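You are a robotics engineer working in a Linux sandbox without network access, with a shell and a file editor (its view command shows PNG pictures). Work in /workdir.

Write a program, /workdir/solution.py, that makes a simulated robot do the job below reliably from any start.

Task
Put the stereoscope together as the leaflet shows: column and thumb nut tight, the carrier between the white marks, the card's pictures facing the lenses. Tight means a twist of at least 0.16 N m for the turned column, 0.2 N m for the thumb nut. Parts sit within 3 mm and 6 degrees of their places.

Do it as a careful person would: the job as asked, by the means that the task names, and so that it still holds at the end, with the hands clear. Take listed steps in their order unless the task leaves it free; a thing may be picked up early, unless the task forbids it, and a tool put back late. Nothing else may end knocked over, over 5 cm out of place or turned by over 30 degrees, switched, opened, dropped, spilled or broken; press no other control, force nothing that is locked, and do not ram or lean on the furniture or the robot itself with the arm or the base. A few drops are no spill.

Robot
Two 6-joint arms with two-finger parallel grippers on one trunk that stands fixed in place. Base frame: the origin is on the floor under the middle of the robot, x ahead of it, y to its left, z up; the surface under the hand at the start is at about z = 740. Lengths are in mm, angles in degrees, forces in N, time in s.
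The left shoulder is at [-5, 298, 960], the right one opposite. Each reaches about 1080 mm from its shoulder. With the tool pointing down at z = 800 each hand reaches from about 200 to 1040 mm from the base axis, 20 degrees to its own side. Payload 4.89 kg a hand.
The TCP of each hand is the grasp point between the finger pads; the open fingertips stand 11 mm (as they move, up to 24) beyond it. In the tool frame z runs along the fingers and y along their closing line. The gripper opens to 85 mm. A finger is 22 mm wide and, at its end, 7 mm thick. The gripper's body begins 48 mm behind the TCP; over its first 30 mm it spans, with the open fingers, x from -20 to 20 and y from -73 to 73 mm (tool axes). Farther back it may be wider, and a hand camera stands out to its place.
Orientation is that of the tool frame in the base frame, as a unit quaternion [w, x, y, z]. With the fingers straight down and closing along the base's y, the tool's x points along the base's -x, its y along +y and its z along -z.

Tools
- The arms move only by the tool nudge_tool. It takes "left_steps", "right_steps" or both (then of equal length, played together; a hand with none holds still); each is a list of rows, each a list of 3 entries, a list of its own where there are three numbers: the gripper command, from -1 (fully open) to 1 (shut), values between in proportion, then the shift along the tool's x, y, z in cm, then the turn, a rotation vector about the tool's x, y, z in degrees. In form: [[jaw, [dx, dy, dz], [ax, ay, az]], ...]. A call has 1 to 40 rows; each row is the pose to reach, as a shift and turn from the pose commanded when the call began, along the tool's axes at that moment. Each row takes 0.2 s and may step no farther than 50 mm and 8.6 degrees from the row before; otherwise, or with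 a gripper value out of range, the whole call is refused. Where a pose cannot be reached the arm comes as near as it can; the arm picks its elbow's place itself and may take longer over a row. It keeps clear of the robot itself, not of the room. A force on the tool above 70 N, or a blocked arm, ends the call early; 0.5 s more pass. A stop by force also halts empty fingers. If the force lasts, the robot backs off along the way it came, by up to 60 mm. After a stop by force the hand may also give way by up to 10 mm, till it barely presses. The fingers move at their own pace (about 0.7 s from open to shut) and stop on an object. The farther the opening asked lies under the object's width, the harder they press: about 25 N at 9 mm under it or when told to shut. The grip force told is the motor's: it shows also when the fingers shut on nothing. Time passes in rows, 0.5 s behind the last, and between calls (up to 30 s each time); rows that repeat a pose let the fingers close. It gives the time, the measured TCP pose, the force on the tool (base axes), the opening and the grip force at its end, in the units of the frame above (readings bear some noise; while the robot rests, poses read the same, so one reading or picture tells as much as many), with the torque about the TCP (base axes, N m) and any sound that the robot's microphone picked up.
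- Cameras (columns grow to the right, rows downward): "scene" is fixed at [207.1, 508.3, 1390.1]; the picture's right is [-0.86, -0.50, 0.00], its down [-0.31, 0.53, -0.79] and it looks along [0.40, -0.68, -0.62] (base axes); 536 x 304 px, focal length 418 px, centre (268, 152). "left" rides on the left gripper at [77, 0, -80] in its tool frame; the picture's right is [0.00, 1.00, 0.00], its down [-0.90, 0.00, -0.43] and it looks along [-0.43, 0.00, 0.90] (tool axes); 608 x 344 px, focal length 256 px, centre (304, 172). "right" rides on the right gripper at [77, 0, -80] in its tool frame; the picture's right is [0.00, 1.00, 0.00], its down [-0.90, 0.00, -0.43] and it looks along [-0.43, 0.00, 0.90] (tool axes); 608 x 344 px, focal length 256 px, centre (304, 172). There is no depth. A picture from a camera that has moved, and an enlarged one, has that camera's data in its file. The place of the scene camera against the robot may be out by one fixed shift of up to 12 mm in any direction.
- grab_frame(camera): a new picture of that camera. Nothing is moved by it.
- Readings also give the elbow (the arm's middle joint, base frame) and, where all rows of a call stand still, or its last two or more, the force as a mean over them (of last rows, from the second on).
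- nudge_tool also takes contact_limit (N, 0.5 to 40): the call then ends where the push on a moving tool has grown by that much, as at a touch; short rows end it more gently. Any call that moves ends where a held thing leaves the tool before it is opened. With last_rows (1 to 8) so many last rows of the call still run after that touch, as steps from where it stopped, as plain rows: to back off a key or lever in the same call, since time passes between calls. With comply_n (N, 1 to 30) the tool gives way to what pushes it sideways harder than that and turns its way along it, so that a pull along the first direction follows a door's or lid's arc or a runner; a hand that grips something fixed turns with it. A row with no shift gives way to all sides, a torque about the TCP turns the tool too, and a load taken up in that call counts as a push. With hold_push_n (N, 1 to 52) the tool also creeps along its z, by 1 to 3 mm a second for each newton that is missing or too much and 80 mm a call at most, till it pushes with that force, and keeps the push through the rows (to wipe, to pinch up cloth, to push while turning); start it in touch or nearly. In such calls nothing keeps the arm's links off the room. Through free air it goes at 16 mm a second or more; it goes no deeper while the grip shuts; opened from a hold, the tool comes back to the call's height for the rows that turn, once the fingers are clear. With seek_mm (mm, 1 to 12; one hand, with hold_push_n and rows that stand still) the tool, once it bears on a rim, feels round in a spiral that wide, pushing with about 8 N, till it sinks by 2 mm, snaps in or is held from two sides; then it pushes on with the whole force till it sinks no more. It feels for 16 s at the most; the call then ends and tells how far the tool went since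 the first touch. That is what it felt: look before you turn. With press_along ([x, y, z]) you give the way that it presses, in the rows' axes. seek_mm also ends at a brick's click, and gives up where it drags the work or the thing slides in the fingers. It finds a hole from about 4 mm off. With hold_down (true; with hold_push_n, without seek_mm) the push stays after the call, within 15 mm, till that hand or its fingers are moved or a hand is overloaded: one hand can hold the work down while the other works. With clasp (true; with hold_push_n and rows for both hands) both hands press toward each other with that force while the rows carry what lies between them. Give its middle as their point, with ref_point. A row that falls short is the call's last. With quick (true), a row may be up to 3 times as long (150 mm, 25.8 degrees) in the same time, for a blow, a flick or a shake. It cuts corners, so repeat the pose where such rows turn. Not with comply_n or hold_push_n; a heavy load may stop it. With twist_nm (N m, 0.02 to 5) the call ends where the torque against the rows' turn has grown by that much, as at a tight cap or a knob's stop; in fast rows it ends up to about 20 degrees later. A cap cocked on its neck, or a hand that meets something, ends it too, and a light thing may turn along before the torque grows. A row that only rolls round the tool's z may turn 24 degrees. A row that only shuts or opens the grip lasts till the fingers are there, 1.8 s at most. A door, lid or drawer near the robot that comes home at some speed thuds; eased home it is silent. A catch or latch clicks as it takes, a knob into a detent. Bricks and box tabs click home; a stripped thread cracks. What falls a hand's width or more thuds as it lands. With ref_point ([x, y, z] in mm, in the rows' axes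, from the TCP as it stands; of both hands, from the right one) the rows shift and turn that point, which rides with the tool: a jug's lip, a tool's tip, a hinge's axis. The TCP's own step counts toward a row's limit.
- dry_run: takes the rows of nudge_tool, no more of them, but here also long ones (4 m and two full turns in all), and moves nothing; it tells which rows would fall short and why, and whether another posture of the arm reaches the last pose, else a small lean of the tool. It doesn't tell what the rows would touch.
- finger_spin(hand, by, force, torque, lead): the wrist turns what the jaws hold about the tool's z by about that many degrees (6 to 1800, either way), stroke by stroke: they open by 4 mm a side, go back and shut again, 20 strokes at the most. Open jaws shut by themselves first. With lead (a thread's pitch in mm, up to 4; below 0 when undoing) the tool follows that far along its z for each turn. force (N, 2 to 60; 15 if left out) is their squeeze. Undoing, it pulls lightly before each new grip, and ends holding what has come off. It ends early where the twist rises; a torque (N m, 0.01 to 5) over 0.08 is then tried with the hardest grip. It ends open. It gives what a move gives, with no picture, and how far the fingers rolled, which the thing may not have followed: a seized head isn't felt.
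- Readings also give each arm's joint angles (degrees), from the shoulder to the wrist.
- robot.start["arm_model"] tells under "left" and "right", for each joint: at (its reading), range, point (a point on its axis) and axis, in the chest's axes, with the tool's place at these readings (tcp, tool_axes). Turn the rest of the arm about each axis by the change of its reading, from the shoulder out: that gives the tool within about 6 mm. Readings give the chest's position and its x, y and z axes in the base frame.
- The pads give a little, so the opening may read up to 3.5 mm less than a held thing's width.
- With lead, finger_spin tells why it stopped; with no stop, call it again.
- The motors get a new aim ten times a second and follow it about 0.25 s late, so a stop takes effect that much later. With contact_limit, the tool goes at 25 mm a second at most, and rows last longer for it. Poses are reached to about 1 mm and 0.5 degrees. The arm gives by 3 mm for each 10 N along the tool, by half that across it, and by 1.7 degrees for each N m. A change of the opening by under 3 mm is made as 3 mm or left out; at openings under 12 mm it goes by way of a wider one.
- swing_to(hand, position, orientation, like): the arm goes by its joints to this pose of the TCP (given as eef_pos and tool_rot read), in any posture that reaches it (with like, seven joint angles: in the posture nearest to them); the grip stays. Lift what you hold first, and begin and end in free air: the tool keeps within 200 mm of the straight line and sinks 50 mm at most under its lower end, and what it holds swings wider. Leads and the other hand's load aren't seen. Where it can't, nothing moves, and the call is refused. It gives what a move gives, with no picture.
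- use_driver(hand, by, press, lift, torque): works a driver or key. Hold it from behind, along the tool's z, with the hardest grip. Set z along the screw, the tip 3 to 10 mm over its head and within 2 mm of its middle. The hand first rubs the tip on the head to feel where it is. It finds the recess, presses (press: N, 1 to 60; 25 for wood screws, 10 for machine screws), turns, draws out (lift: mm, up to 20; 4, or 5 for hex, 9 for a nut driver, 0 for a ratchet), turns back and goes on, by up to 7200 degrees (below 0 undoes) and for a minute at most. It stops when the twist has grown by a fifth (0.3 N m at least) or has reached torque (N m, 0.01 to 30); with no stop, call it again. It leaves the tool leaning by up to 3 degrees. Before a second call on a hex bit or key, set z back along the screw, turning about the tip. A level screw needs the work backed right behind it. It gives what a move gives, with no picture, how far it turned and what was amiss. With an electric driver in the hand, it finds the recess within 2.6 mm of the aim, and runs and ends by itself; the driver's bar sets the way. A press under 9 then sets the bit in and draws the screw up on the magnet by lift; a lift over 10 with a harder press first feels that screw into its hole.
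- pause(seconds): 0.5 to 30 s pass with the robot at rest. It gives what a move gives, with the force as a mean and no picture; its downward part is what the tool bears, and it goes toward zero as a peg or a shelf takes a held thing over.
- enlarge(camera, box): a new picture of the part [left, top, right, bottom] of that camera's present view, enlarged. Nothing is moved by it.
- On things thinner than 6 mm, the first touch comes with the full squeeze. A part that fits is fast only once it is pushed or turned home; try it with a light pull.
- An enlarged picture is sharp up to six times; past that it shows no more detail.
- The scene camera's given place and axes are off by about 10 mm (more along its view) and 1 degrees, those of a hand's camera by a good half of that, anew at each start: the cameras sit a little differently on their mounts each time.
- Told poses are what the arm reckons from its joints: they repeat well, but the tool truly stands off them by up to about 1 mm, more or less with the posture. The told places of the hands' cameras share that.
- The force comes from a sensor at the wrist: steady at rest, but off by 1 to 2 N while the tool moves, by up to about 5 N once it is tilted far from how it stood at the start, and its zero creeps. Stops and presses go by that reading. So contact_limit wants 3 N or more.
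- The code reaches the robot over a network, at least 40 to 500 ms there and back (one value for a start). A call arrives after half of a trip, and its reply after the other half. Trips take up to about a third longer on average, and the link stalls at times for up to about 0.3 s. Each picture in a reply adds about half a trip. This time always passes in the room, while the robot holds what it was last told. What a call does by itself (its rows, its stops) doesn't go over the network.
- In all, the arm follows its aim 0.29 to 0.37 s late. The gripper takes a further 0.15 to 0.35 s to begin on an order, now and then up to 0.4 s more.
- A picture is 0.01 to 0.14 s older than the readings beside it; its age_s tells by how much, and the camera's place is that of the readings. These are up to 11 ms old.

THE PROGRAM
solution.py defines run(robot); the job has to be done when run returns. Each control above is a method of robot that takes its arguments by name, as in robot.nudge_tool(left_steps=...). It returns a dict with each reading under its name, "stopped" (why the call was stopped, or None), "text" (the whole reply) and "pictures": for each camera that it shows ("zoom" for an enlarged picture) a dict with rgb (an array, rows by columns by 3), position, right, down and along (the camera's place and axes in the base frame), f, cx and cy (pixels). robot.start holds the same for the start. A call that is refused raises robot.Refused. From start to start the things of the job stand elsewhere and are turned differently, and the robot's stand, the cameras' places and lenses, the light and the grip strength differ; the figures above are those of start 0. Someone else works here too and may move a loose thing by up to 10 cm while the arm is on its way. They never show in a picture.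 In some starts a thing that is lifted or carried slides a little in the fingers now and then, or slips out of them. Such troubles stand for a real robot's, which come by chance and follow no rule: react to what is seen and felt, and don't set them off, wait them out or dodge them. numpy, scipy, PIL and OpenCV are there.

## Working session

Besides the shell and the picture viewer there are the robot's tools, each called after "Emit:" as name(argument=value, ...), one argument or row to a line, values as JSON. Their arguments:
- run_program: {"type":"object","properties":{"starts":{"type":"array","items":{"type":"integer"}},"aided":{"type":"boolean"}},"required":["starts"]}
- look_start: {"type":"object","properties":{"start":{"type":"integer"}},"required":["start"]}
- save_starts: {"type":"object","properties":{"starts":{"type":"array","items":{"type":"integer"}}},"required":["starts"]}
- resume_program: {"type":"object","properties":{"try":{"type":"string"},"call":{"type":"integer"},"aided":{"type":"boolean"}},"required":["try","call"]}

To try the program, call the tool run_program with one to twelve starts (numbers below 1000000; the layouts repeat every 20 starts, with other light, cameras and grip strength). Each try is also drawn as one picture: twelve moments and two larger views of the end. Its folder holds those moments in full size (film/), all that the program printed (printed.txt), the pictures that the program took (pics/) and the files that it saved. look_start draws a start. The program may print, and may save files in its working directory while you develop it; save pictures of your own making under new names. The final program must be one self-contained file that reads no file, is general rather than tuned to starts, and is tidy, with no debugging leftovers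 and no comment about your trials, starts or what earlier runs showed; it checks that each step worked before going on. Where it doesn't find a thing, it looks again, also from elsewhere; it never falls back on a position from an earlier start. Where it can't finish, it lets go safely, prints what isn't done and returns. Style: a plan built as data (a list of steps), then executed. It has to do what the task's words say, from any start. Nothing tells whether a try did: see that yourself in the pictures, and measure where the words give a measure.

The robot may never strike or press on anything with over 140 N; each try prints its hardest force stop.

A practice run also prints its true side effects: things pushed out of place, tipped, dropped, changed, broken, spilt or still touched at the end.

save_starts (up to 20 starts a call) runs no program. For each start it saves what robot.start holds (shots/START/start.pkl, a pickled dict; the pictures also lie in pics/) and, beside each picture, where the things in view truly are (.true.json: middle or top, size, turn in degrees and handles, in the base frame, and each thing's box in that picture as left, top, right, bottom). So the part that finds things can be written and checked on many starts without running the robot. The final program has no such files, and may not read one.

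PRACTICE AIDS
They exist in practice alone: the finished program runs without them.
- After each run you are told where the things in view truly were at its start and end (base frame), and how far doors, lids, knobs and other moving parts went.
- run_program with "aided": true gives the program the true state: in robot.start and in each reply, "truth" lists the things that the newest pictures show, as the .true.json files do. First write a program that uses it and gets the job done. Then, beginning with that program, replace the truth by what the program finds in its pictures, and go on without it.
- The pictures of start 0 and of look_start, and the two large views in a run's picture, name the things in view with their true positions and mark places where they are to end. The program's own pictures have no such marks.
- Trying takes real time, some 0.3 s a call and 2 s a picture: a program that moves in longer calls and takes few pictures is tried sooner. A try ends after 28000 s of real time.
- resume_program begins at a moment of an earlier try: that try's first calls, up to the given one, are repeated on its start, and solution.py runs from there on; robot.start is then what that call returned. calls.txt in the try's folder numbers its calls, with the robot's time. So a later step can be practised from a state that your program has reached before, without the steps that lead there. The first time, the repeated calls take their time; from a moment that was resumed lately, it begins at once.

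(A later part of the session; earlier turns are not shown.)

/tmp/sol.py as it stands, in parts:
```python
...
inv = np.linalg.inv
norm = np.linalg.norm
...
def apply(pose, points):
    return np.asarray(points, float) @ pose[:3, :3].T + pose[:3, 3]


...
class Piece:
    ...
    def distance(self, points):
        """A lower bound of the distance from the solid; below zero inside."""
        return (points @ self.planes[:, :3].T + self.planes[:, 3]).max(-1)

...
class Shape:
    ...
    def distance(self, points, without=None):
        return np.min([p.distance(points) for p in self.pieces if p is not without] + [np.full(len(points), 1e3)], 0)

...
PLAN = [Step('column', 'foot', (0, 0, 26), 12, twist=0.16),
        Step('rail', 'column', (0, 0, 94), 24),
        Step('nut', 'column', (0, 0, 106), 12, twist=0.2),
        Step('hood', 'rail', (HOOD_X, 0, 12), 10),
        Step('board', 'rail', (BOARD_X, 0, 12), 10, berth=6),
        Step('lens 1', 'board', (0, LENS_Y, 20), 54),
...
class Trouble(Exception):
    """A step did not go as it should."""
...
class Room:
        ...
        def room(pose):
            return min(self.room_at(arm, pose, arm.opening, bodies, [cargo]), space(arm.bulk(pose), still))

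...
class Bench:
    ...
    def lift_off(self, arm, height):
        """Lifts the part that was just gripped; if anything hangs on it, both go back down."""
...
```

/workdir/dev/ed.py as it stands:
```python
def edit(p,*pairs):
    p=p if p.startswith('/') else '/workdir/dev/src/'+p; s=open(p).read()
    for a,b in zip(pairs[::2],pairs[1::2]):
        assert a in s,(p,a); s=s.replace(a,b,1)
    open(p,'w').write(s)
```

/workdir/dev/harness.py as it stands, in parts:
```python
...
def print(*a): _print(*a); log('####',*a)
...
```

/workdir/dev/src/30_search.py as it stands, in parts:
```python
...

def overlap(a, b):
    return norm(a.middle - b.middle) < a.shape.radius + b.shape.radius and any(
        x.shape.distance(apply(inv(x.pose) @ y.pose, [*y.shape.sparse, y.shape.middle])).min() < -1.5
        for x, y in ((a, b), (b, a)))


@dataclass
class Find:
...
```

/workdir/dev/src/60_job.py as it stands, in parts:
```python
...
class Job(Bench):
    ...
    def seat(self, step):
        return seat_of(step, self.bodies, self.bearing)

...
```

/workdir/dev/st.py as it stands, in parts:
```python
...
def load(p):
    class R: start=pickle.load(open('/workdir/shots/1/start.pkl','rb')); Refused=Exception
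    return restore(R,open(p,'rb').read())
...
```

```bash
cd /workdir; cat dev/src/50_bench*
```

```text
# ----------------------------------------------------------------------------------------------------------------
# Looking, moving, taking and setting down
# ----------------------------------------------------------------------------------------------------------------

GRIPPED = (0.3, 0.4, 0.3, 0.8, 0.15, 0.8)
SLID = (2, 0.4, 4, 0.8, 2.5, 0.8)


def sights(body, near=None, radius=45.0):
    """Points just off a body's upper skin: all over it, or round a place."""
    shape = body.shape
    points, normals = apply(body.pose, shape.skin + shape.skin_normals), shape.skin_normals @ body.pose[2, :3]
    keep = (normals > -0.5) & (near is None or norm(points[:, :2] - near[:2], axis=1) < radius)
    return points[keep][::1 + keep.sum() // 120]


def confirm(body, views, spread, reach=6.0):
    """Fits a body to close views, of which the newest must show it too; it is an error if it is not there."""
    before = body.pose
    if locate(body, views, spread, reach) < 0.4 or edge_share(body, views[-1:]) < 0.27:
        body.pose = before
        raise Trouble(f'the {body.kind} is not where it was')


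class Bench:
    """The two arms at the table."""

    def __init__(self, robot):
        self.link = Link(robot)
        self.right, self.left = Arm(self.link, 'right'), Arm(self.link, 'left')
        self.room = Room([self.right, self.left])
        self.bodies = self.room.bodies

    def go(self, arm, goals, **options):
        """Takes the tool to the first of the goals to which there is a free way."""
        for goal in goals:
            if max(gap(arm.pose, goal)) < 1.5:
                return
            route = self.room.route(arm, goal)
            if route:
                arm.move(route + [goal], quick=arm.load is None, **options)
                if gap(arm.pose, goal)[0] > 6:
                    raise Trouble(f'the {arm.side} arm fell short')
                return
        raise Trouble(f'there is no free way for the {arm.side} arm')

    def park(self, arm):
        if gap(arm.pose, PARKED[arm.side])[0] > 20:
            self.go(arm, [PARKED[arm.side]])

    def travel(self, arm, goals):
        """Moves one arm, with the other one parked."""
        self.park(self.room.other(arm))
        self.go(arm, goals)

    def picture(self, arm, points=None, margin=8.0):
        """A view of the points, or a whole one, from where the hand is."""
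        if points is not None:
            points = np.vstack([points + (a * margin, b * margin, 0) for a in SIDES for b in SIDES])
        if arm.load:
            arm.load.body.pose = arm.pose @ arm.load.grip
        return arm.picture([replace(b) if arm.load and b is arm.load.body else b for b in self.bodies.values()], points)

    def look_round(self, arm, points, count, earlier=(), margin=12.0):
        """Views of the points from that many sides, other than those of the earlier tool poses."""
        views = []
        for _ in range(count):
            poses = self.room.viewpoints(arm, points, list(earlier) + [view.tool for view in views])
            self.travel(arm, itertools.islice(poses, 8))
            views.append(self.picture(arm, points, margin))
        return views

    def calibrate(self, arm):
        """Finds how a camera sits, from the finger pads at two openings, before another background if need be."""
        for bearing in (0, 40, -40):
            self.travel(arm, [shift(450, PARKED[arm.side][1, 3] / 2, 1100) @ turn(z=bearing) @ DOWN])
            pads, fits = [], []
            for opening in (70, 30):
                arm.set_fingers(opening)
                body = Body(pad_shape(arm.opening), np.eye(4))
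                view = arm.picture([], apply(arm.pose, [c + (0, s * 12, s * 8) for c in body.shape.corners for s in SIDES]))
                pads.append(Guess(body, [view.without(view.screens[-1]).from_tool()], (0.02, 0.05, 0.05, 0.02, 0.02, 0.02)))
            for start in itertools.product((0, -6, 6, -12, 12), (0, -6, 6), (0, -11, 11)):
                arm.mount.pose = shift(*start)
                fits.append((min(fit(pads, (7, 4, 2.5, 1.5, 0.8), arm.mount)), arm.mount.pose))
            arm.mount.pose = max(fits, key=lambda f: f[0])[1]
            if min(fit(pads, (3, 2, 1, 0.7), arm.mount)) > 0.55:
                arm.pads = pads
                return
        raise Trouble(f'the {arm.side} camera does not show the finger pads clearly')

    @staticmethod
    def fit_in_hand(arm, view, start, spread, reach=0.0):
        """The share of the held part's outline that a view shows near a pose in the hand, and the pose it has there."""
        part = replace(arm.load.body, pose=start)
        guess = Guess(part, [view.from_tool()], spread, shift(z=fingertip(arm.opening) - 6))
        if reach:
            guess.search(reach, 5, (0, 2, 4))
        return fit([guess], (2.0, 1.2, 0.8))[0], part.pose

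    def check_grip(self, arm, near):
        """Looks at the held part near a pose of it, and follows it if it has slid."""
        load, pads = arm.load, shift(z=fingertip(arm.opening) - 6)
        self.travel(arm, itertools.islice(self.room.showing_places(arm, near @ inv(load.grip)), 4))
        view = self.picture(arm, sights(replace(load.body, pose=arm.pose @ load.grip)))
        if not arm.holds():
            raise Trouble(f'the {load.body.kind} has slipped out of the fingers')
        del view.screens[:-1]
        share, seen = self.fit_in_hand(arm, view, load.seen, SLID)
        for drop, swing in itertools.product((0, 18), (0, 8, -8, 16, -16, 24, -24)):
            start = shift(*-drop * arm.pose[2, :3]) @ pads @ turn(y=swing) @ inv(pads) @ load.seen
            other = self.fit_in_hand(arm, view, start, np.multiply(SLID, (3, 1, 3, 1, 3, 1)), 12)
            share, seen = other if other[0] > share + 0.04 else (share, seen)
            if share > 0.9 * load.share:
                break
        if share < 0.55 * load.share:
            raise Trouble(f'the {load.body.kind} does not show in the fingers as it should')
        if max(gap(seen, load.seen)) > 1.5 and share > self.fit_in_hand(arm, view, load.seen, GRIPPED)[0] + 0.03:
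            load.grip, load.seen = seen @ inv(load.seen) @ load.grip, seen

    def take(self, part, grasp, views, spread):
        """Closes the fingers on a part; it is looked at again over it and when the fingers stand round it."""
        arm, hold, part.pose = grasp.arm, grasp.hold, grasp.start
        self.room.tried[arm, hold, grasp.lean] += 1
        self.travel(arm, [straightened(part.kind, part.pose) @ grasp.tool @ shift(z=-Room.HOVER)])
        arm.set_fingers(hold.approach)
        views = views + [self.picture(arm, sights(part))]
        confirm(part, views, spread, 4)
        goal = straightened(part.kind, part.pose) @ grasp.tool
        near = goal @ shift(z=-hold.reach - 10)
        if arm.play(between(arm.pose, near, 8) + between(near, goal, 2.5) + [goal], contact_limit=5)['stopped']:
            if gap(arm.pose, goal)[0] > 3:
                raise Trouble(f'the fingers met something on their way round the {part.kind}')
            goal = raised(goal, max(0.0, arm.pose[2, 3] - goal[2, 3]) + 1.2)
        arm.settle(goal)
        views.append(self.picture(arm, sights(part)))
        confirm(part, views, spread, 2)
        part.pose, free = straightened(part.kind, part.pose), arm.weigh()
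        arm.set_fingers(0)
        if not max(0.9, hold.width - 5) < arm.opening < hold.width + 4:
            raise Trouble(f'the fingers did not close on the {part.kind}')
        view = self.picture(arm, sights(part))
        miss = to_vector(inv(part.pose @ grasp.tool) @ view.tool) * (1, 0, 1, 0, 1, 0)
        arm.load = Load(part, hold, part.pose, free, inv(grasp.tool @ from_vector(miss)))
        arm.load.share, arm.load.seen = self.fit_in_hand(arm, view.without(part), arm.load.grip, SLID)

    @staticmethod
    def lift(arm, height):
        arm.move(between(arm.pose, raised(arm.pose, height), 8) + [raised(arm.pose, height)])

    def lift_off(self, arm, height):
        """Lifts the part that was just gripped; if anything hangs on it, both go back down."""
        start, kind = arm.pose, arm.load.body.kind
        self.lift(arm, height)
        if arm.weigh() - arm.load.free > (2.3 if kind in SLOTS else 4.0):
            arm.play(between(arm.pose, start, 2), contact_limit=6)
            self.release(arm, arm.load.hold.approach)
            raise Trouble(f'something hangs on the {kind}')

    @staticmethod
    def lower(arm, seat, depth):
        """Lowers the held part by depth onto its seat, until it touches; returns how far above the seat it is."""
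        top = min(depth + 5, max(depth, arm.height_over(seat)) + 3)
        start = raised(seat, top) @ inv(arm.load.grip)
        arm.move(between(arm.pose, start, 4, 2) + [start], contact_limit=8)
        arm.settle(start, arm.load.grip)
        middle = np.linspace(depth - 5, 4, int(max(0, np.ceil((depth - 9) / 2.3))))
        heights = np.minimum.accumulate(np.r_[np.arange(top - 1, depth - 4.5, -1), middle, np.arange(3, -6, -1)])
        arm.play([raised(start, height - top) for height in heights], contact_limit=3.5)
        return arm.height_over(seat)

    def insert(self, arm, seat, depth, slack, sideways=0.0):
        """Tries the held part on its seat, then a little to either side, then by feel; tells whether it went in."""
        across, closing = (unit(arm.pose[:3, axis] * (1, 1, 0)) for axis in (0, 1))
        for offset in (0, 0.9, -0.9, 1.8, -1.8, 0):
            height = self.lower(arm, shift(*offset * across + sideways * closing) @ seat, depth)
            if height < max(slack, depth - 7):
                break
        return height < min(slack, 3) or (height < slack and depth < 13) or self.feel(arm, seat) < slack

    @staticmethod
    def feel(arm, seat):
        """Feels round for the way in; returns how far above the seat the held part is then."""
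        arm.play([arm.pose] * 2, hold_push_n=6, seek_mm=3, press_along=(-UP @ arm.pose[:3, :3]).tolist())
        return arm.height_over(seat)

    @staticmethod
    def release(arm, opening):
        """Opens the fingers and draws them back."""
        if arm.load:
            arm.load.body.pose, arm.load = arm.pose @ arm.load.grip, None
        arm.set_fingers(opening)
        away = arm.pose @ shift(z=-Room.HOVER)
        arm.move(between(arm.pose, away, 15) + [away])

    def set_down(self, arm, pose):
        """Stands the held part at a pose on the table or in a slot of the holder."""
        self.check_grip(arm, raised(pose, 30))
        self.travel(arm, [raised(pose, 30) @ inv(arm.load.grip)])
        if arm.load.body.kind in SLOTS and pose[2, 3] > TABLE + 3 and pose[2, 2] > 0.9:
            self.insert(arm, pose, 10, 5)
        else:
            self.lower(arm, pose, 5)
        self.release(arm, arm.load.hold.approach)

    def slide(self, arm, touch, goal):
        """Presses the fingertips on what lies under them at the pose touch, and slides it along to the goal."""
        arm.set_fingers(0)
        self.travel(arm, [raised(touch, 12) @ shift(z=-Room.HOVER)])
        arm.move(between(arm.pose, raised(touch, 12), 10), contact_limit=5)
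        if not arm.play(between(arm.pose, raised(touch, -6), 1.5), contact_limit=3)['stopped']:
            raise Trouble('the fingertips met nothing to slide')
        arm.move(between(arm.pose, goal @ inv(touch) @ arm.pose, 6, 3), hold_push_n=4,
                 press_along=(-UP @ arm.pose[:3, :3]).tolist())
        self.lift(arm, 15)

    def let_go(self, arm):
        """Frees a hand after a mishap. What it still holds goes back onto the table, by touch alone if need be."""
        if arm.load and arm.holds():
            place = origin = arm.load.origin
            if origin[2, 3] > TABLE + 70:
                place = min(self.room.stands(arm.load.body), key=lambda pose: gap(pose, origin)[1], default=origin)
            with contextlib.suppress(Trouble):
                self.lift(arm, max(5.0, min(70.0, TABLE + 230 - (arm.pose @ arm.load.grip)[2, 3])))
                return self.set_down(arm, place)
        if arm.load and arm.holds():
            with contextlib.suppress(Trouble):
                self.travel(arm, [raised(place, 60) @ inv(arm.load.grip)])
            floor = raised(arm.pose, TABLE - 3 - placed(arm.pose, arm.cargo)[:, 2].min())
            arm.play(between(arm.pose, floor, 4), contact_limit=4)
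            return self.release(arm, arm.load.hold.approach)
        arm.load = None
        if self.room.clearance(placed(arm.pose, hand_balls(round(arm.opening))), self.room.others()) < 20:
            self.release(arm, arm.opening + 12 if arm.aim < 1 < arm.opening else arm.aim)

    def screw(self, arm, seat, twist, rolls):
        """Turns the held part clockwise, stroke by stroke, until it takes the twist and a margin.

        The margin is cut each time that the fingers slip round the part first.
        """
        part, hold, height = arm.load.body, arm.load.hold, arm.height_over(seat)
        part.pose, arm.load = levelled(arm.pose @ arm.load.grip, seat[2, 3]), None
        low = (part.pose @ hold.tool(0, 1))[:3, 3]
        centre, zero = apply(inv(arm.pose), np.r_[low[:2], arm.pose[2, 3]]), arm.twist
        margins, most = [0.07, 0.06, 0.04, 0.02], 0.0

        def stroke(by, pace, **options):
            count = int(np.ceil(by / pace))
            rows = [(0, 0, 0, 0, 0, by * i / count) for i in range(1, count + 1)]
            return arm.send(rows, ref_point=centre.tolist(), **options)['stopped']

        for _ in range(5 + int((max(height, 0) + 3) / PITCH * 360 / (rolls[1] - rolls[0] - 25))):
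            start = arm.roll(arm.pose)
            snug = most > 0.12 or stroke(max(5.0, rolls[1] - 25 - start), 23.5 if height > 2.2 else 12,
                                         hold_push_n=6, twist_nm=0.14) or arm.twist - zero > 0.1
            for _ in range(min(20, int((rolls[1] - arm.roll(arm.pose)) / 3))) if snug else ():
                stroke(3, 3)
                most = max(most, arm.twist - zero)
                if most >= twist + margins[0]:
                    return
            margins = margins[1:] if most > 0.12 else margins
            if not margins:
                break
            height = max(0.0, height - (arm.roll(arm.pose) - start) / 360 * PITCH)
            arm.aim, by = hold.width + 9, rolls[0] - arm.roll(arm.pose)
            count, rise = int(np.ceil(abs(by) / 23.5)), (inv(arm.commanded) @ arm.pose)[2, 3]
            arm.send([np.zeros(6)] + [(0, 0, rise, 0, 0, by * i / count) for i in range(count + 1)])
            zero, centre = arm.twist, np.zeros(3)
            arm.move([arm.rolled(low + UP * height, -UP, arm.roll(arm.pose))] * 2, opening=0)
            if arm.opening < hold.width - 5:
                raise Trouble(f'the {part.kind} has come off its thread')
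        raise Trouble(f'the {part.kind} does not get tight')
```

```bash
cd /workdir; cat dev/src/60_job*; cat dev/harness.py dev/mk.py dev/ed.py dev/e10.py
```

```text
# ----------------------------------------------------------------------------------------------------------------
# The job
# ----------------------------------------------------------------------------------------------------------------

# Rounds of places (x, y, bearing) from which the table is looked over; the later ones are for what is still missing.
LOOKOUTS = [[(450, -150, 0), (450, -350, 0), (700, -320, 0), (790, -280, -20), (720, -250, -90), (720, -20, 60),
             (620, 150, -80), (450, 60, 0)],
            [(420, -60, -100), (400, -280, 100), (560, -380, -50), (600, -200, 120), (800, -120, 0), (700, 100, 20)]]
LARGEST_FIRST = ['foot', 'holder', 'leaflet', 'rail', 'hood', 'nut', 'column', 'carrier', 'board', 'fin', 'card',
                 'lens 1', 'lens 2']
ATTEMPTS = 10


class Job(Bench):
    """Carries out the plan, and keeps track of the steps that are done."""

    def __init__(self, robot):
        super().__init__(robot)
        self.done, self.bearing, self.surveyed = [], None, False

    def seat(self, step):
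        return seat_of(step, self.bodies, self.bearing)

    def survey(self):
        """Finds everything that is not yet fitted, and the foot with what is."""
        if not self.right.pads:
            wall = Scan([self.right.first_view]).wall()
            self.room.wall = wall + 10 if wall else min(-500.0, self.right.pose[1, 3] - 90)
            self.calibrate(self.right)
        fitted = [name for name in STEPS if STEPS[name] in self.done or self.is_up(STEPS[name])]
        missing, views = [name for name in LARGEST_FIRST if name not in fitted], []
        for lookouts in LOOKOUTS:
            self.right.set_fingers(0)
            for x, y, bearing in lookouts:
                self.travel(self.right, [shift(x - back, y + back, 1100) @ turn(z=bearing) @ DOWN for back in (0, 60, 120)])
                views.append(self.picture(self.right))
            scan = Scan(views)
            self.room.wall = scan.wall() or self.room.wall
            for name in list(missing):
                if self.find(name, views, scan, fitted, missing):
                    missing.remove(name)
            if not self.room.fences:
                guesses = [Guess(body, views, standing(body)) for body in self.bodies.values() if body.kind != 'leaflet']
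                fit(self.right.pads + guesses, (3, 2, 1.2), self.right.mount)
            if not missing:
                break
        if 'leaflet' in self.bodies and not self.room.fences:
            self.room.fence_in()
        pending = next((step for step in PLAN if step not in self.done), None)
        if pending and missing == [pending.part] and pending.part in self.bodies:
            self.bodies[pending.part].pose = self.seat(pending)
        elif missing:
            raise Trouble('not found: ' + ', '.join(missing))
        self.surveyed = True

    def find(self, name, views, scan, fitted, missing):
        """Searches the views for one thing, and notes where it is; tells whether it was found."""
        kind, earlier = name.split()[0], self.bodies.get(name)
        known = [body for other, body in self.bodies.items() if other not in missing]
        solid = [body for body in known if not (kind == 'foot' or (kind in SLOTS and body.kind == 'holder'))]

        def allowed(body):
            points = body.balls()
            return (points[:, 1].min() > self.room.wall - 10 and points[:, 0].max() < 1200
                    and (kind != 'leaflet' or points[:, 0].min() > 700) and not any(overlap(body, b) for b in solid))

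        for view in views:
            view.screens[:-1] = known
        expected = ([earlier.pose] if earlier else []) + self.room.slots(kind, known)
        body = search(kind, views, scan, allowed, [p for p in expected if allowed(Body(SHAPES[kind], p))])
        if body is None:
            return False
        self.bodies[name] = body
        if name == 'foot' and earlier and apart(body.pose, earlier.pose) > 3:
            self.move_along(fitted, shift(*(body.pose - earlier.pose)[:2, 3]))
        if name == 'foot' and 'rail' in fitted:
            self.follow_rail(views)
        return True

    def move_along(self, names, change):
        for name in names:
            self.bodies[name].pose = change @ self.bodies[name].pose

    def follow_rail(self, views):
        """Finds which way the rail points on the column, and turns what stands on it along."""
        rail, axis = self.bodies['rail'], self.bodies['column'].pose
        scan = Scan(views, axis[:2, 3] - 200, axis[:2, 3] + 200, seat_height('rail'))
        near = itertools.islice((body for _, body in scan.places('rail') if apart(body.pose, axis) < 35), 3)
        bearings = [heading(body.pose[:3, 0]) + side for body in near for side in (0, 180)] + [heading(rail.pose[:3, 0])]
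        trials = [replace(rail, pose=seat_of(STEPS['rail'], self.bodies, bearing)) for bearing in bearings]
        views = [view.without(rail) for view in views]
        share, best = max(((locate(trial, views, MOUNTED, 5), trial) for trial in trials), key=lambda r: r[0])
        if share < 0.4:
            raise Trouble('the rail does not show on the column')
        self.move_along([step.part for step in PLAN[1:] if step in self.done and step.part != 'rail'],
                        best.pose @ inv(rail.pose))
        rail.pose, self.bearing = best.pose, heading(best.pose[:3, 0])

    def choose_bearing(self):
        """The way the rail is to point so that every part can be put on with the least trouble."""

        def cost(bearing):
            bodies, total = {name: replace(body) for name, body in self.bodies.items()}, 0.0
            for step in PLAN[1:]:
                part, seat = bodies[step.part], seat_of(step, bodies, bearing)
                others = [body for body in bodies.values() if body is not part] + self.room.fences
                fixed = [bodies[name] for name in ('leaflet', 'holder', 'card') if bodies[name] is not part]
                grasp = self.room.grasp(part, [seat], step.rise, others)
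                detour = grasp or self.room.grasp(part, [seat], step.rise, others, start=seat)
                total += grasp.cost if grasp else detour.cost + 4 if detour else 50
                total += max(0.0, 38 - self.room.clearance(part.balls(seat), fixed)) / 4
                way_up = np.vstack([part.balls(raised(part.pose, height)) for height in (60, 100, 140)])
                total += 3 * (self.room.clearance(way_up, [b for b in others if b.pose[2, 3] > TABLE + 90]) < 20)
                if step.part == 'nut':
                    bodies['rail'].pose = bodies['rail'].pose @ turn(z=-8)
                part.pose = seat
            return total

        costs = np.array([cost(bearing) for bearing in range(0, 360, 20)])
        return 20.0 * np.argmin(costs + 0.3 * np.minimum(np.roll(costs, 1) + np.roll(costs, -1), 60))

    def is_up(self, step):
        """Whether the step's part was last seen at its place, well seated or not."""
        if not {step.part, step.base} <= self.bodies.keys() or (step.base in STEPS and STEPS[step.base] not in self.done):
            return False
        pose = self.bodies[step.part].pose
        return apart(pose, self.bodies[step.base].pose @ shift(*step.seat)) < 25 and pose[2, 3] > seat_height(step.part) - 8

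    def own_seat(self, step):
        """The seat of a part that is up, turned like the part as far as that makes no difference."""
        pose = self.bodies[step.part].pose
        seat = seat_of(step, self.bodies, heading(pose[:3, 0]))
        if step.twist:
            return shift(*seat[:3, 3]) @ turn(z=heading(pose[:3, 0]))
        return min((seat @ t for t in likenesses(self.bodies[step.part].kind)), key=lambda other: gap(pose, other)[1])

    def fits(self, step, slack=2.4):
        distance, twist = gap(self.own_seat(step), self.bodies[step.part].pose)
        return distance < slack and twist < 4.5

    def observe(self, step, views):
        """Finds how a part that is up sits, with more views if these leave doubt; tells whether it is there at all."""
        part = self.bodies[step.part]
        for more in (0, 2):
            added = self.look_round(self.right, sights(part), more, [view.tool for view in views[-2:]])
            views = views + added
            seen = [view.without(part) for view in added or views]
            find = examine(replace(part, pose=self.own_seat(step)), seen, MOUNTED, 2)
            other = examine(part, seen, FREE, 8)
            find = other if other.edges > find.edges + 0.08 else find
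            if find.likely and (more or max(gap(find.body.pose, self.own_seat(step))) < 2):
                part.pose = find.body.pose
                return True
        return False

    def look_at_base(self, step):
        """Measures the part on which the step's part is to sit; returns the views."""
        base, spot = self.bodies[step.base], self.seat(step)[:3, 3]
        base.pose = levelled(base.pose, seat_height(step.base))
        first = step.base == 'foot'
        views = self.look_round(self.right, sights(base, spot, 50 if step.base == 'rail' else 110), 3 if first else 2)
        confirm(base, views, STANDING if first else MOUNTED)
        if first:
            fit(self.right.pads + [Guess(base, views, STANDING)], (1.5, 1, 0.7), self.right.mount)
        return views

    def look_at_part(self, part, grasp, spread):
        """Measures a part before it is taken, from another side than the hand will come; returns the views."""
        if not grasp.arm.pads:
            self.calibrate(grasp.arm)
        views = self.look_round(grasp.arm, sights(part), 1, [grasp.start @ grasp.tool])
        find = examine(part, views, spread, 8)
        if not find.likely:
            views += self.look_round(grasp.arm, sights(part), 1, [views[0].tool], margin=25)
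            find = examine(part, views, spread, 16)
        if not find.likely:
            raise Trouble(f'the {part.kind} is not where it was')
        part.pose = find.body.pose
        return views

    def fetch(self, part, plan, spread):
        """Takes a part in the way that plan() gives, planning anew if it has moved; returns the grasp, if there is one."""
        for _ in range(3):
            grasp, before = plan(), part.pose
            if grasp is None:
                return None
            views = self.look_at_part(part, grasp, spread)
            if max(gap(before, part.pose)) < 3.5:
                self.take(part, replace(grasp, start=part.pose @ inv(before) @ grasp.start), views, spread)
                return grasp
        raise Trouble(f'the {part.kind} is somewhere else at each look')

    def stages(self, step):
        """Poses to which the step's part can be brought now, and from which it takes the fewest moves to its seat."""
        part, others = self.bodies[step.part], self.room.others(self.bodies[step.part])
        places = [p for p in self.room.stands(part) if self.room.grasp(part, [self.seat(step)], step.rise, others, start=p)]
        ground = self.room.open_ground(part)
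        lying = [ground @ turn(z=yaw) @ rest for rest in rests(part.kind)[1:] for yaw in range(0, 360, 45)]
        for _ in range(2):
            if self.room.grasp(part, places, 30, others, fitting=False):
                break
            places = [p for p in lying if self.room.grasp(part, places, 30, others, fitting=False, start=p)]
        return places

    def restage(self, step):
        """Moves a part that lies badly, or out of the right arm's reach, toward where it can be taken for fitting."""
        part, places = self.bodies[step.part], self.stages(step)

        def plan():
            return self.room.grasp(part, places, 30, self.room.others(part), fitting=False)

        if plan() is None:
            self.free(part)
        elif grasp := self.fetch(part, plan, standing(part)):
            self.lift_off(grasp.arm, 30)
            self.set_down(grasp.arm, grasp.end)
            part.pose = grasp.end

    def free(self, part):
        """Slides a part that no hand can get round into the open."""
        arm, touch, way = self.room.drag(part)
        self.slide(arm, touch, shift(*way) @ touch)
        part.pose, self.surveyed = shift(*way) @ part.pose, False

    def put_in(self, step, end, views):
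        """Carries the held part over its seat, looks at both, and lowers it until it is in."""
        arm, part, base = self.right, self.right.load.body, self.bodies[step.base]
        relative = inv(base.pose) @ end
        witness = self.bodies['foot'] if step.base == 'column' else base
        spread, around = (STANDING, 60) if witness.kind == 'foot' else (MOUNTED, 70)
        for sideways in (0, 0.6, -0.6):
            waiting = base.pose @ shift(step.berth, 0, step.rise) @ relative
            self.check_grip(arm, waiting)
            if step.twist and angle(arm.load.grip[:3, 2], -UP) > 2.5:
                raise Trouble(f'the {part.kind} has tilted in the fingers')
            self.go(arm, [waiting @ inv(arm.load.grip)], contact_limit=6)
            views = views + [self.picture(arm, sights(witness, end[:3, 3], around))]
            confirm(witness, views, spread, 2)
            seat = levelled(base.pose @ relative, end[2, 3])
            if self.room.room_at(arm, seat @ inv(arm.load.grip), arm.opening, self.room.others()) < 0:
                raise Trouble(f'the {part.kind} has slid too far in the fingers')
            if self.insert(arm, seat, step.depth, step.slack, sideways):
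                return
            self.lift(arm, step.rise - arm.height_over(seat))
        raise Trouble(f'the {part.kind} does not go in')

    def perform(self, step):
        """One step of the plan, or a move that prepares it; tells whether the step is done."""
        arm, part, up = self.right, self.bodies[step.part], self.is_up(step)
        if step.part == 'rail' and not up:
            self.bearing = self.choose_bearing()

        def plan():
            return self.room.grasp(part, [self.seat(step)], step.rise, self.room.others(part))

        views = self.look_at_base(step) if up or plan() else []
        if up and not self.observe(step, views):
            del self.bodies[step.part]
            raise Trouble(f'the {part.kind} is not on the {step.base}')
        seated = up and (self.fits(step, step.slack) if step.twist else self.fits(step))
        if seated and not step.twist:
            return True
        grasp = views and self.fetch(part, plan, FREE if up else standing(part))
        if not grasp:
            self.restage(step)
            return False
        end, rolls = grasp.end, None
        if step.twist:
            position = (end @ grasp.tool)[:3, 3]
            rolls = self.room.rolls(arm, position, grasp.hold.width + 9, self.room.others())
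            end = arm.rolled(position, -UP, rolls[0]) @ inv(grasp.tool)
        if not seated:
            self.lift_off(arm, step.rise)
            self.put_in(step, end, views)
        if step.twist:
            self.screw(arm, end, step.twist, rolls)
        self.release(arm, grasp.hold.approach)
        self.check(step)
        return True

    def check(self, step):
        """Looks whether the part that was just let go sits as it should."""
        part = self.bodies[step.part]
        if not self.observe(step, [self.picture(self.right, sights(part))]):
            raise Trouble(f'the {part.kind} does not show on the {step.base}')
        if not self.fits(step):
            raise Trouble(f'the {part.kind} does not sit well')
        if step.part == 'nut':
            self.follow_rail(self.look_round(self.right, sights(self.bodies['rail']), 2, margin=50))

    def inspect(self):
        """Looks the whole stereoscope over, and takes back the steps whose parts do not sit as they should."""
        views = []
        for names, count in ((('hood', 'board', 'fin', 'nut'), 2), (('carrier', 'card'), 2), (('card',), 1)):
            views += self.look_round(self.right, np.vstack([sights(self.bodies[name]) for name in names]), count)
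        confirm(self.bodies['rail'], views, MOUNTED)
        self.done = PLAN[:3] + [step for step in PLAN[3:] if self.observe(step, views) and self.fits(step)]

    def work(self):
        """Goes through the plan, then inspects the result; after a mishap it finds everything anew and goes on."""
        attempts = collections.Counter()
        while True:
            step = next((step for step in PLAN if step not in self.done), None)
            attempts[step] += 1
            if attempts[step] > ATTEMPTS:
                return
            try:
                if not self.surveyed:
                    self.free_hands()
                    self.survey()
                if step is None:
                    self.inspect()
                    if len(self.done) == len(PLAN):
                        return
                elif self.perform(step):
                    self.done.append(step)
                    self.room.tried.clear()
            except Trouble as trouble:
                print(f'{step.part if step else "inspection"}: {trouble}')
                self.surveyed = False

    def free_hands(self):
        for arm in self.room.arms:
            with contextlib.suppress(Trouble):
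                self.let_go(arm)

    def finish(self):
        """Clears the hands away and tells how far the job got."""
        self.free_hands()
        for arm in self.room.arms:
            with contextlib.suppress(Trouble):
                self.park(arm)
        left = [step.part for step in PLAN if step not in self.done]
        print('Not done: ' + ', '.join(left) if left else 'The stereoscope is put together.')


def run(robot):
    job = Job(robot)
    try:
        job.work()
    finally:
        job.finish()

# ---- development harness ----
import pickle, time, os
from PIL import Image
np.set_printoptions(precision=2,suppress=True,linewidth=170)
_print=print; LOGF=open('log.txt','w')
def log(*a): _print(*a,file=LOGF,flush=True)
def print(*a): _print(*a); log('####',*a)
def overlay(view,bodies,label=''):
    im=(255*(view.rgb/255.)**0.7).astype(np.uint8)
    for b in bodies:
        t=Trace(view,b,1.0)
        if not t.count: continue
        m,tr=t.match(np.zeros(t.count),max(.5,1/t.scale))
        for p,w in zip(t.pixels,tr/t.weight):
            cv2.circle(im,tuple(int(round(v*16)) for v in p),12,(0,255,0) if w>.4 else (255,0,255),-1,cv2.LINE_AA,4)
    im=im[::-1,::-1].copy(); cv2.putText(im,label,(3,14),0,0.5,(255,255,0),1)
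    return im
COUNT=[0,0]; QUIET=[0]
def _save(view,body,share):
    COUNT[0]+=1; Image.fromarray(overlay(view,[body],f'{COUNT[0]} c{COUNT[1]} {body.kind} {share:.2f}')).save(f'fit{COUNT[0]:03d}.jpg',quality=88); return f'#{COUNT[0]}'
TRUTH=[[]]
TNAME={'foot':'iron foot','rail':'slide rail','hood':'eye hood','board':'lens board','lens':'framed lens','fin':'dividing fin','carrier':'card carrier','card':'stereo card','column':'turned column','nut':'thumb nut','holder':'slotted holder','leaflet':'leaflet'}
def _true(b):
    ts=[t for t in TRUTH[0] if t['name']==TNAME[b.kind]]
    return min(ts,key=lambda t:norm(b.middle-t['centre'])) if ts else None
def _at(b):
    t=_true(b); return f'at={b.pose[:3,3].round(1)} yaw={heading(b.pose[:3,0]):.1f} tilt={angle(b.pose[:3,2],UP):.1f}'+(f" ERR={(b.middle-t['centre']).round(1)} T{t['yaw']:.0f}/{t['tilt']}" if t else '')
def _inhand(arm):
    b=replace(arm.load.body,pose=arm.pose@arm.load.grip); t=_true(b)
    return f" TRUE-in-tool={apply(inv(arm.pose),t['centre']).round(1)} est={apply(arm.load.grip,b.shape.middle).round(1)} T{t['yaw']:.0f}/{t['tilt']} est{heading(b.pose[:3,0]):.0f}/{angle(b.pose[:3,2],UP):.0f}" if t else ''
_confirm=confirm
def confirm(body,views,spread,reach=6.0):
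    old=body.pose
    try: _confirm(body,views,spread,reach)
    finally:
        a,b=edge_share(body,views),edge_share(body,views[-1:]); log(f'  confirm{_save(views[-1],body,b)} {body.kind} n={len(views)} {a:.2f} last={b:.2f} d={to_vector(inv(old)@body.pose).round(1)} {_at(body)}')
_examine=examine
def examine(body,views,*a,**k):
    f=_examine(body,views,*a,**k)
    log(f'  examine{_save(views[-1].without(body),f.body,f.edges) if len(views)<6 else ""} {body.kind} n={len(views)} e={f.edges:.2f} c={f.colours:.2f}{f" facing={facing(f.body,[v.without(body) for v in views]):.2f}" if body.kind=="card" else ""} d={to_vector(inv(body.pose)@f.body.pose).round(1)} {_at(f.body)}'); return f
_cg=Bench.check_grip
def _check_grip(self,arm,near):
    old=arm.load.seen
    try: return _cg(self,arm,near)
    finally:
        v=LAST[0].from_tool(); v.screens=v.screens[-1:]; b=replace(arm.load.body,pose=arm.load.seen); sh=edge_share(b,[v])
        log(f'  grip{_save(v,b,sh)} {b.kind} share={sh:.2f}/{arm.load.share:.2f} change={to_vector(inv(old)@arm.load.seen).round(1)} seen-grip={to_vector(inv(arm.load.grip)@arm.load.seen).round(1)}'+_inhand(arm))
Bench.check_grip=_check_grip
def _wrap(cls,name,show):
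    f=getattr(cls,name); static=isinstance(cls.__dict__[name],staticmethod)
    def g(*a,**k):
        t=time.process_time(); r=f(*a,**k); log(f'  {name}:',show(r,*a),f'cpu={time.process_time()-t:.1f}' if time.process_time()-t>2 else ''); return r
    setattr(cls,name,staticmethod(g) if static else g)
_wrap(Bench,'lower',lambda r,arm,seat,d:f'{r:.1f} {to_vector(inv(seat)@arm.pose@arm.load.grip).round(1)}')
_wrap(Bench,'feel',lambda r,arm,seat:f'{r:.1f} {to_vector(inv(seat)@arm.pose@arm.load.grip).round(1)}')
_wrap(Bench,'take',lambda r,s,p,g,*a:f'{g.arm.side} {g.hold.point} reach {g.hold.reach} lean {angle(g.tool[:3,2],-UP):.0f} cost {g.cost:.2f} opening {g.arm.opening} share {g.arm.load.share:.2f}'+_inhand(g.arm))
_wrap(Bench,'calibrate',lambda r,s,a:f'{a.side} {to_vector(a.mount.pose)} {[round(edge_share(g.body,g.views),2) for g in a.pads]}')
_wrap(Job,'survey',lambda r,s:f'wall {s.room.wall} mount {to_vector(s.right.mount.pose)}')
_wrap(Job,'choose_bearing',lambda r,s:r)
_wrap(Job,'follow_rail',lambda r,s,v:_at(s.bodies['rail']))
_wrap(Job,'fits',lambda r,s,st,*a:f'{st.part} {r} {to_vector(inv(s.own_seat(st))@s.bodies[st.part].pose).round(1)}')
_wrap(Room,'drag',lambda r,s,p:f'{r[0].side} at {r[1][:3,3].round()} z {r[1][:3,2]} way {r[2]}')
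_wrap(Job,'stages',lambda r,*a:f'{len(r)} {[(round(heading(p[:3,1])),round(angle(p[:3,2],UP))) for p in r]}')
_wrap(Arm,'weigh',lambda r,*a:r)
_wrap(Room,'rolls',lambda r,*a:r)
_call=Link.call
def _logged(self,control,**k):
    r=_call(self,control,**k); COUNT[1]+=1; TRUTH[0]=r.get('truth') or TRUTH[0]
    if control not in('enlarge','grab_frame'):
        side='left' if 'left_steps' in k or k.get('hand')=='left' else 'right'
        opt={a:b for a,b in k.items() if not a.endswith('_steps') and a not in('ref_point','press_along')}
        extra=[l for l in r['text'].split('\n') if any(w in l.lower() for w in('sound','thud','click','crack','heard'))]
        log(f"    call{COUNT[1]} t={r['time_s']} {side[0]} {'' if control=='nudge_tool' else control} {opt} pos={r[side+'_eef_pos']} F={r[side+'_wrist_force']} T={r[side+'_ft_torque'][2]} o={r[side+'_opening']} {(r['stopped'] or '')[:90]} {extra or ''}")
    return r
Link.call=_logged
_picture=Arm.picture
def _lpic(self,*a,**k):
    v=LAST[0]=_picture(self,*a,**k); TCPS[COUNT[1]]=(self.side,v.tool,self.opening,v.mount.pose,v.mount.table); pickle.dump(TCPS,open('tcps.pkl','wb')); return v
LAST=[None]; TCPS={}; Arm.picture=_lpic
def snapshot(b,label):
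    st=dict(start=dict(arm_model=b.link.robot.start['arm_model']),bodies={k:(v.kind,v.pose) for k,v in b.bodies.items()},wall=b.room.wall,back=b.room.back,fences=[f.pose for f in b.room.fences],count=list(COUNT),done=[s.part for s in b.done],bearing=b.bearing,
        arms={a.side:dict(mount=a.mount.pose,table=a.mount.table,aim=a.aim,pads=bool(a.pads),load=a.load and dict(name=[k for k,v in b.bodies.items() if v is a.load.body][0],hold=HOLDS[a.load.body.kind].index(a.load.hold),rest=(a.load.origin,a.load.free,a.load.grip,a.load.seen,a.load.share))) for a in b.room.arms})
    pickle.dump(st,open(f'state_{COUNT[1]:03d}_{label.replace(" ","")}.pkl','wb'))
_perform=Job.perform
def _lperform(self,step):
    log('=====',step.part,'t',self.link.readings['time_s'],'call',COUNT[1]); snapshot(self,step.part)
    try: return _perform(self,step)
    except Trouble: snapshot(self,'trouble'); raise
Job.perform=_lperform
_inspect=Job.inspect
def _linspect(self):
    log('===== inspect t',self.link.readings['time_s'],'call',COUNT[1]); snapshot(self,'inspect'); _inspect(self)
Job.inspect=_linspect
def restore(robot,blob):
    st=pickle.loads(blob); pic=dict(rgb=np.full((344,608,3),100,np.uint8),right=[0,1,0],down=[.9026,0,.4306],along=[.4306,0,-.9026],f=255.5,cx=304,cy=172)
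    robot.start=dict(st['start'],**{k:v for k,v in robot.start.items() if k!='pictures'},pictures=dict(left=pic,right=pic))
    b=Job(robot); COUNT[:]=st['count']; b.room.wall,b.room.back,b.room.fences=st['wall'],st['back'],[Body(NEIGHBOURS,p) for p in st['fences']]
    b.bodies.update({k:Body(SHAPES[kind],pose,kind) for k,(kind,pose) in st['bodies'].items()}); b.done=[STEPS[k] for k in st['done']]; b.bearing=st['bearing']; b.surveyed=True
    for a in b.room.arms:
        s=st['arms'][a.side]; a.mount.pose,a.mount.table,a.aim=s['mount'],s['table'],s['aim']
        if s['pads']: a.pads=[Guess(Body(SHAPES['nut'],np.eye(4)),[],FREE)]
        if s['load']: p=b.bodies[s['load']['name']]; a.load=Load(p,HOLDS[p.kind][s['load']['hold']],*s['load']['rest'])
    return b
# mk.py [-o out] [experiment.py ...] [state.pkl]  -> solution.py ; mk.py final
import sys,glob,pickle
a=sys.argv[1:]; out='/workdir/solution.py'
if a[:1]==['-o']: out=a[1]; a=a[2:]
s=''.join(open(f).read() for f in sorted(glob.glob('/workdir/dev/src/[0-9]*.py')))
if a!=['final']:
    s+=open('/workdir/dev/harness.py').read()
    for f in a: s+=open(f).read() if f.endswith('.py') else f'\nBLOB={open(f,"rb").read()!r}\n'
open(out,'w').write(s); compile(s,'s','exec')
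def edit(p,*pairs):
    p=p if p.startswith('/') else '/workdir/dev/src/'+p; s=open(p).read()
    for a,b in zip(pairs[::2],pairs[1::2]):
        assert a in s,(p,a); s=s.replace(a,b,1)
    open(p,'w').write(s)

def truthof(kind): return [(t['centre'],t['yaw'],t['tilt']) for t in TRUTH[0] if t['name']==TNAME[kind]]
def upright(b,name):
    step=STEPS[name]
    for i in range(6):
        try:
            if not b.surveyed: b.free_hands(); b.survey()
            part=b.bodies[name]; log('=====',name,'call',COUNT[1],_at(part)); snapshot(b,name)
            if part.pose[2,2]>.99 and i:
                b.look_at_part(part,Grasp(b.right,None,0,DOWN,part.pose,None,0),standing(part))
                if part.pose[2,2]>.99: print(name,'is upright',_at(part)); return
            b.restage(step)
        except Trouble as t: print(name,t); b.surveyed=False
    print(name,'FAILED',truthof(name.split()[0]))
def dropit(b,name,height,tilt):
    step=STEPS[name]; part=b.bodies[name]; arm=b.right
    ground=b.room.open_ground(part)
    g=b.fetch(part,lambda:b.room.grasp(part,[ground@turn(z=a) for a in (0,60,120)],30,b.room.others(part)),standing(part))
    b.lift_off(arm,30)
    at=raised(g.end,height)@tilt@inv(arm.load.grip); b.travel(arm,[at]); arm.set_fingers(arm.load.hold.approach); arm.load=None; arm.weigh(); b.surveyed=False
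    print('dropped',name,'over',g.end[:2,3],truthof(part.kind))
def run(robot):
    b=Job(robot); b.survey(); b.bearing=0
    for name,h,tilt in (('fin',120,turn(x=15)),('board',120,turn(y=12)),('lens 1',120,turn(y=6)),('nut',140,turn(y=50)),('carrier',120,turn(y=45))):
        try: dropit(b,name,h,tilt)
        except Trouble as t: print('drop',name,t); b.surveyed=False
        if name=='lens 1':
            b.survey(); name=min(('lens 1','lens 2'),key=lambda n:b.bodies[n].pose[2,2])
        upright(b,name)
        if not b.surveyed: b.free_hands(); b.survey()
    b.finish()
```

```bash
cd /workdir; cat > /tmp/p1.py <<'EOF'
exec(open('/workdir/dev/ed.py').read())
edit('30_search.py',
'''def overlap(a, b):
    return norm(a.middle - b.middle) < a.shape.radius + b.shape.radius and any(
        x.shape.distance(apply(inv(x.pose) @ y.pose, [*y.shape.sparse, y.shape.middle])).min() < -1.5
        for x, y in ((a, b), (b, a)))
''',
'''def overlap(a, b):
    """Whether two bodies take up the same space, rather than just touch."""
    if norm(a.middle - b.middle) > a.shape.radius + b.shape.radius:
        return False
    return norm(a.middle - b.middle) < 8 or any(
        np.mean(x.shape.distance(apply(inv(x.pose) @ y.pose, y.shape.sparse)) < -0.5) > 0.08 for x, y in ((a, b), (b, a)))
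''')
edit('60_job.py',
'''        pending = next((step for step in PLAN if step not in self.done), None)
        if pending and missing == [pending.part] and pending.part in self.bodies:
            self.bodies[pending.part].pose = self.seat(pending)
        elif missing:
            raise Trouble('not found: ' + ', '.join(missing))
        self.surveyed = True
''',
'''        if not set(missing) <= self.bodies.keys():
            raise Trouble('not found: ' + ', '.join(missing))
        if self.pending and self.pending.part in missing and self.pending.part == self.handled:
            self.bodies[self.pending.part].pose = self.seat(self.pending)
        self.surveyed = True
''',
'''        self.done, self.bearing, self.surveyed = [], None, False

''',
'''        self.done, self.bearing, self.surveyed, self.handled = [], None, False, None

    @property
    def pending(self):
        return next((step for step in PLAN if step not in self.done), None)

''',
'''            step = next((step for step in PLAN if step not in self.done), None)
            attempts''','''            step = self.pending
            attempts''',
'''        if not seated:
            self.lift_off(arm, step.rise)
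''','''        if not seated:
            self.handled = step.part
            self.lift_off(arm, step.rise)
''',
'''            return (points[:, 1].min() > self.room.wall - 10 and points[:, 0].max() < 1200
                    and (kind != 'leaflet' or points[:, 0].min() > 700) and not any(overlap(body, b) for b in solid))
''','''            return (points[:, 1].min() > self.room.wall - 10 and points[:, 0].max() < 1200
                    and points[:, 0].mean() > (750 if kind == 'leaflet' else 330)
                    and not any(overlap(body, other) for other in solid + self.room.fences))
''')
EOF
grep -n "leaflet" dev/truth0.json | head -3; python3 - <<'EOF'
import json,glob
for f in sorted(glob.glob('/workdir/dev/truth*.json')):
    t=json.load(open(f))
    t=t if isinstance(t,list) else list(t.values())
    l=[x for x in t if x['name']=='leaflet']
    xs=[x['centre'][0] for x in t]
    print(f[-8:], l and (l[0]['centre'], l[0]['yaw']), min(xs))
EOF
```

```text
1:[{"name": "iron foot", "centre": [546.0, -131.0, 759.0], "size": [120.0, 120.0, 38.0], "yaw": -17.0, "tilt": 0, "foot_top_z": [740.0, 778.0]}, {"name": "slide rail", "centre": [773.0, -330.0, 751.0], "size": [300.0, 32.0, 22.0], "yaw": 94.0, "tilt": 0, "foot_top_z": [740.0, 762.0]}, {"name": "eye hood", "centre": [465.0, 4.0, 771.0], "size": [47.0, 122.0, 62.0], "yaw": -102.0, "tilt": 0, "foot_top_z": [740.0, 802.0]}, {"name": "lens board", "centre": [716.0, 164.0, 777.0], "size": [21.0, 120.0, 74.0], "yaw": -14.0, "tilt": 0, "foot_top_z": [740.0, 814.0]}, {"name": "framed lens", "centre": [634.0, -351.0, 779.0], "size": [6.0, 34.0, 66.0], "yaw": -4.0, "tilt": 0, "foot_top_z": [746.0, 812.0]}, {"name": "framed lens", "centre": [629.0, -441.0, 779.0], "size": [6.0, 34.0, 66.0], "yaw": -4.0, "tilt": 0, "foot_top_z":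 [746.0, 812.0]}, {"name": "dividing fin", "centre": [509.0, 150.0, 770.0], "size": [38.0, 18.0, 60.0], "yaw": 17.0, "tilt": 0, "foot_top_z": [740.0, 800.0]}, {"name": "card carrier", "centre": [732.0, -47.0, 769.0], "size": [38.0, 192.0, 58.0], "yaw": 130.0, "tilt": 0, "foot_top_z": [740.0, 798.0]}, {"name": "stereo card", "centre": [702.0, -400.0, 790.0], "size": [2.0, 178.0, 89.0], "yaw": -4.0, "tilt": 0, "foot_top_z": [746.0, 835.0]}, {"name": "turned column", "centre": [522.0, -286.0, 756.0], "size": [37.0, 37.0, 118.0], "yaw": -145.0, "tilt": 92, "foot_top_z": [736.0, 777.0]}, {"name": "thumb nut", "centre": [561.0, -418.0, 747.0], "size": [27.0, 27.0, 14.0], "yaw": -113.0, "tilt": 0, "foot_top_z": [740.0, 754.0]}, {"name": "slotted holder", "centre": [667.0, -398.0, 748.0], "size": [196.0, 104.0, 16.0], "yaw": -94.0, "tilt": 0, "foot_top_z": [740.0, 756.0]}, {"name": "new wheel", "centre": [555.0, 325.0, 764.0], "size": [60.0, 60.0, 25.0], "yaw": -90.0, "tilt": 0, "foot_top_z": [752.0, 777.0]}, {"name": "leaflet", "centre": [966.0, -239.0, 873.0], "size": [420.0, 193.0, 265.0], "yaw": -90.0, "tilt": 0, "foot_top_z": [740.0, 1005.0]}, {"name": "knurled nut", "centre": [610.0, 502.0, 831.0], "size": [25.0, 25.0, 13.0], "yaw": -90.0, "tilt": 0, "foot_top_z": [825.0, 838.0]}, {"name": "escape wheel", "centre": [601.0, 537.0, 805.0], "size": [42.0, 42.0, 25.0], "yaw": -90.0, "tilt": 0, "foot_top_z": [793.0, 818.0]}, {"name": "dial bridge", "centre": [610.0, 590.0, 830.0], "size": [200.0, 54.0, 16.0], "yaw": -90.0, "tilt": 0, "foot_top_z": [822.0, 838.0]}, {"name": "corroded wheel", "centre": [705.0, 325.0, 764.0], "size": [60.0, 60.0, 25.0], "yaw": -90.0, "tilt": 0, "foot_top_z": [752.0, 777.0]}, {"name": "peg board", "centre": [630.0, 325.0, 752.0], "size": [90.0, 210.0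, 24.0], "yaw": -90.0, "tilt": 0, "foot_top_z": [740.0, 764.0]}]
th0.json ([966.0, -239.0, 873.0], -90.0) 465.0
th1.json ([1050.0, -244.0, 873.0], -91.0) 534.0
h10.json ([1039.0, -179.0, 873.0], -87.0) 519.0
h11.json ([1030.0, -202.0, 873.0], -92.0) 497.0
h12.json ([955.0, -272.0, 873.0], -94.0) 478.0
h13.json ([1050.0, -221.0, 873.0], -90.0) 523.0
h14.json ([930.0, -168.0, 873.0], -87.0) 462.0
h15.json ([1062.0, -248.0, 873.0], -88.0) 549.0
h16.json ([933.0, -274.0, 873.0], -88.0) 448.0
h18.json ([1031.0, -169.0, 873.0], -87.0) 565.0
h19.json ([958.0, -186.0, 873.0], -93.0) 438.0
th2.json ([1064.0, -137.0, 873.0], -92.0) 580.0
th3.json ([946.0, -177.0, 873.0], -91.0) 405.0
th4.json ([998.0, -167.0, 873.0], -89.0) 478.0
th5.json ([955.0, -309.0, 873.0], -94.0) 391.0
th6.json ([1033.0, -291.0, 873.0], -92.0) 566.0
th7.json ([962.0, -182.0, 873.0], -91.0) 355.0
th8.json ([1063.0, -184.0, 873.0], -88.0) 571.0
th9.json ([1054.0, -171.0, 873.0], -92.0) 549.0
```

```bash
cd /workdir; python3 - <<'EOF'
s=open('/tmp/p1.py').read()
s=s.replace("""                    and points[:, 0].mean() > (750 if kind == 'leaflet' else 330)
""","""                    and (kind != 'leaflet' or points[:, 0].min() > 700)
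""")
exec(s)
EOF
cat dev/fk.sh; python3 dev/mk.py -o /tmp/sol.py; time dev/fk.sh 11 13 14 15 19 6
```

```text
#!/bin/bash
# fk.sh layouts...  (two at a time)
cp /tmp/sol.py /tmp/sol_$$.py
printf '%s\n' "$@" | xargs -P ${P:-2} -I{} sh -c "rm -rf /tmp/fake{}; OMP_NUM_THREADS=1 timeout 1500 python3 /workdir/dev/fake.py {} /tmp/sol_$$.py > /tmp/f{}.txt 2>&1"
for n in "$@"; do tail -n 12 /tmp/f$n.txt; done
The stereoscope is put together.
FAKE END 11 placed 10 sim 668 calls 337 pics 112 cpu 103 []
card: the right arm was stopped (the force on the tool changed by as much as was asked)
card: the right arm was stopped (the force on the tool changed by as much as was asked)
The stereoscope is put together.
FAKE END 13 placed 10 sim 899 calls 456 pics 151 cpu 134 []
The stereoscope is put together.
FAKE END 14 placed 10 sim 728 calls 368 pics 121 cpu 128 []
The stereoscope is put together.
FAKE END 15 placed 10 sim 672 calls 343 pics 114 cpu 120 []
The stereoscope is put together.
FAKE END 19 placed 10 sim 755 calls 379 pics 124 cpu 129 []
The stereoscope is put together.
FAKE END 6 placed 10 sim 713 calls 358 pics 119 cpu 141 []
real	6m39.915s
user	12m19.611s
sys	0m2.435s
```

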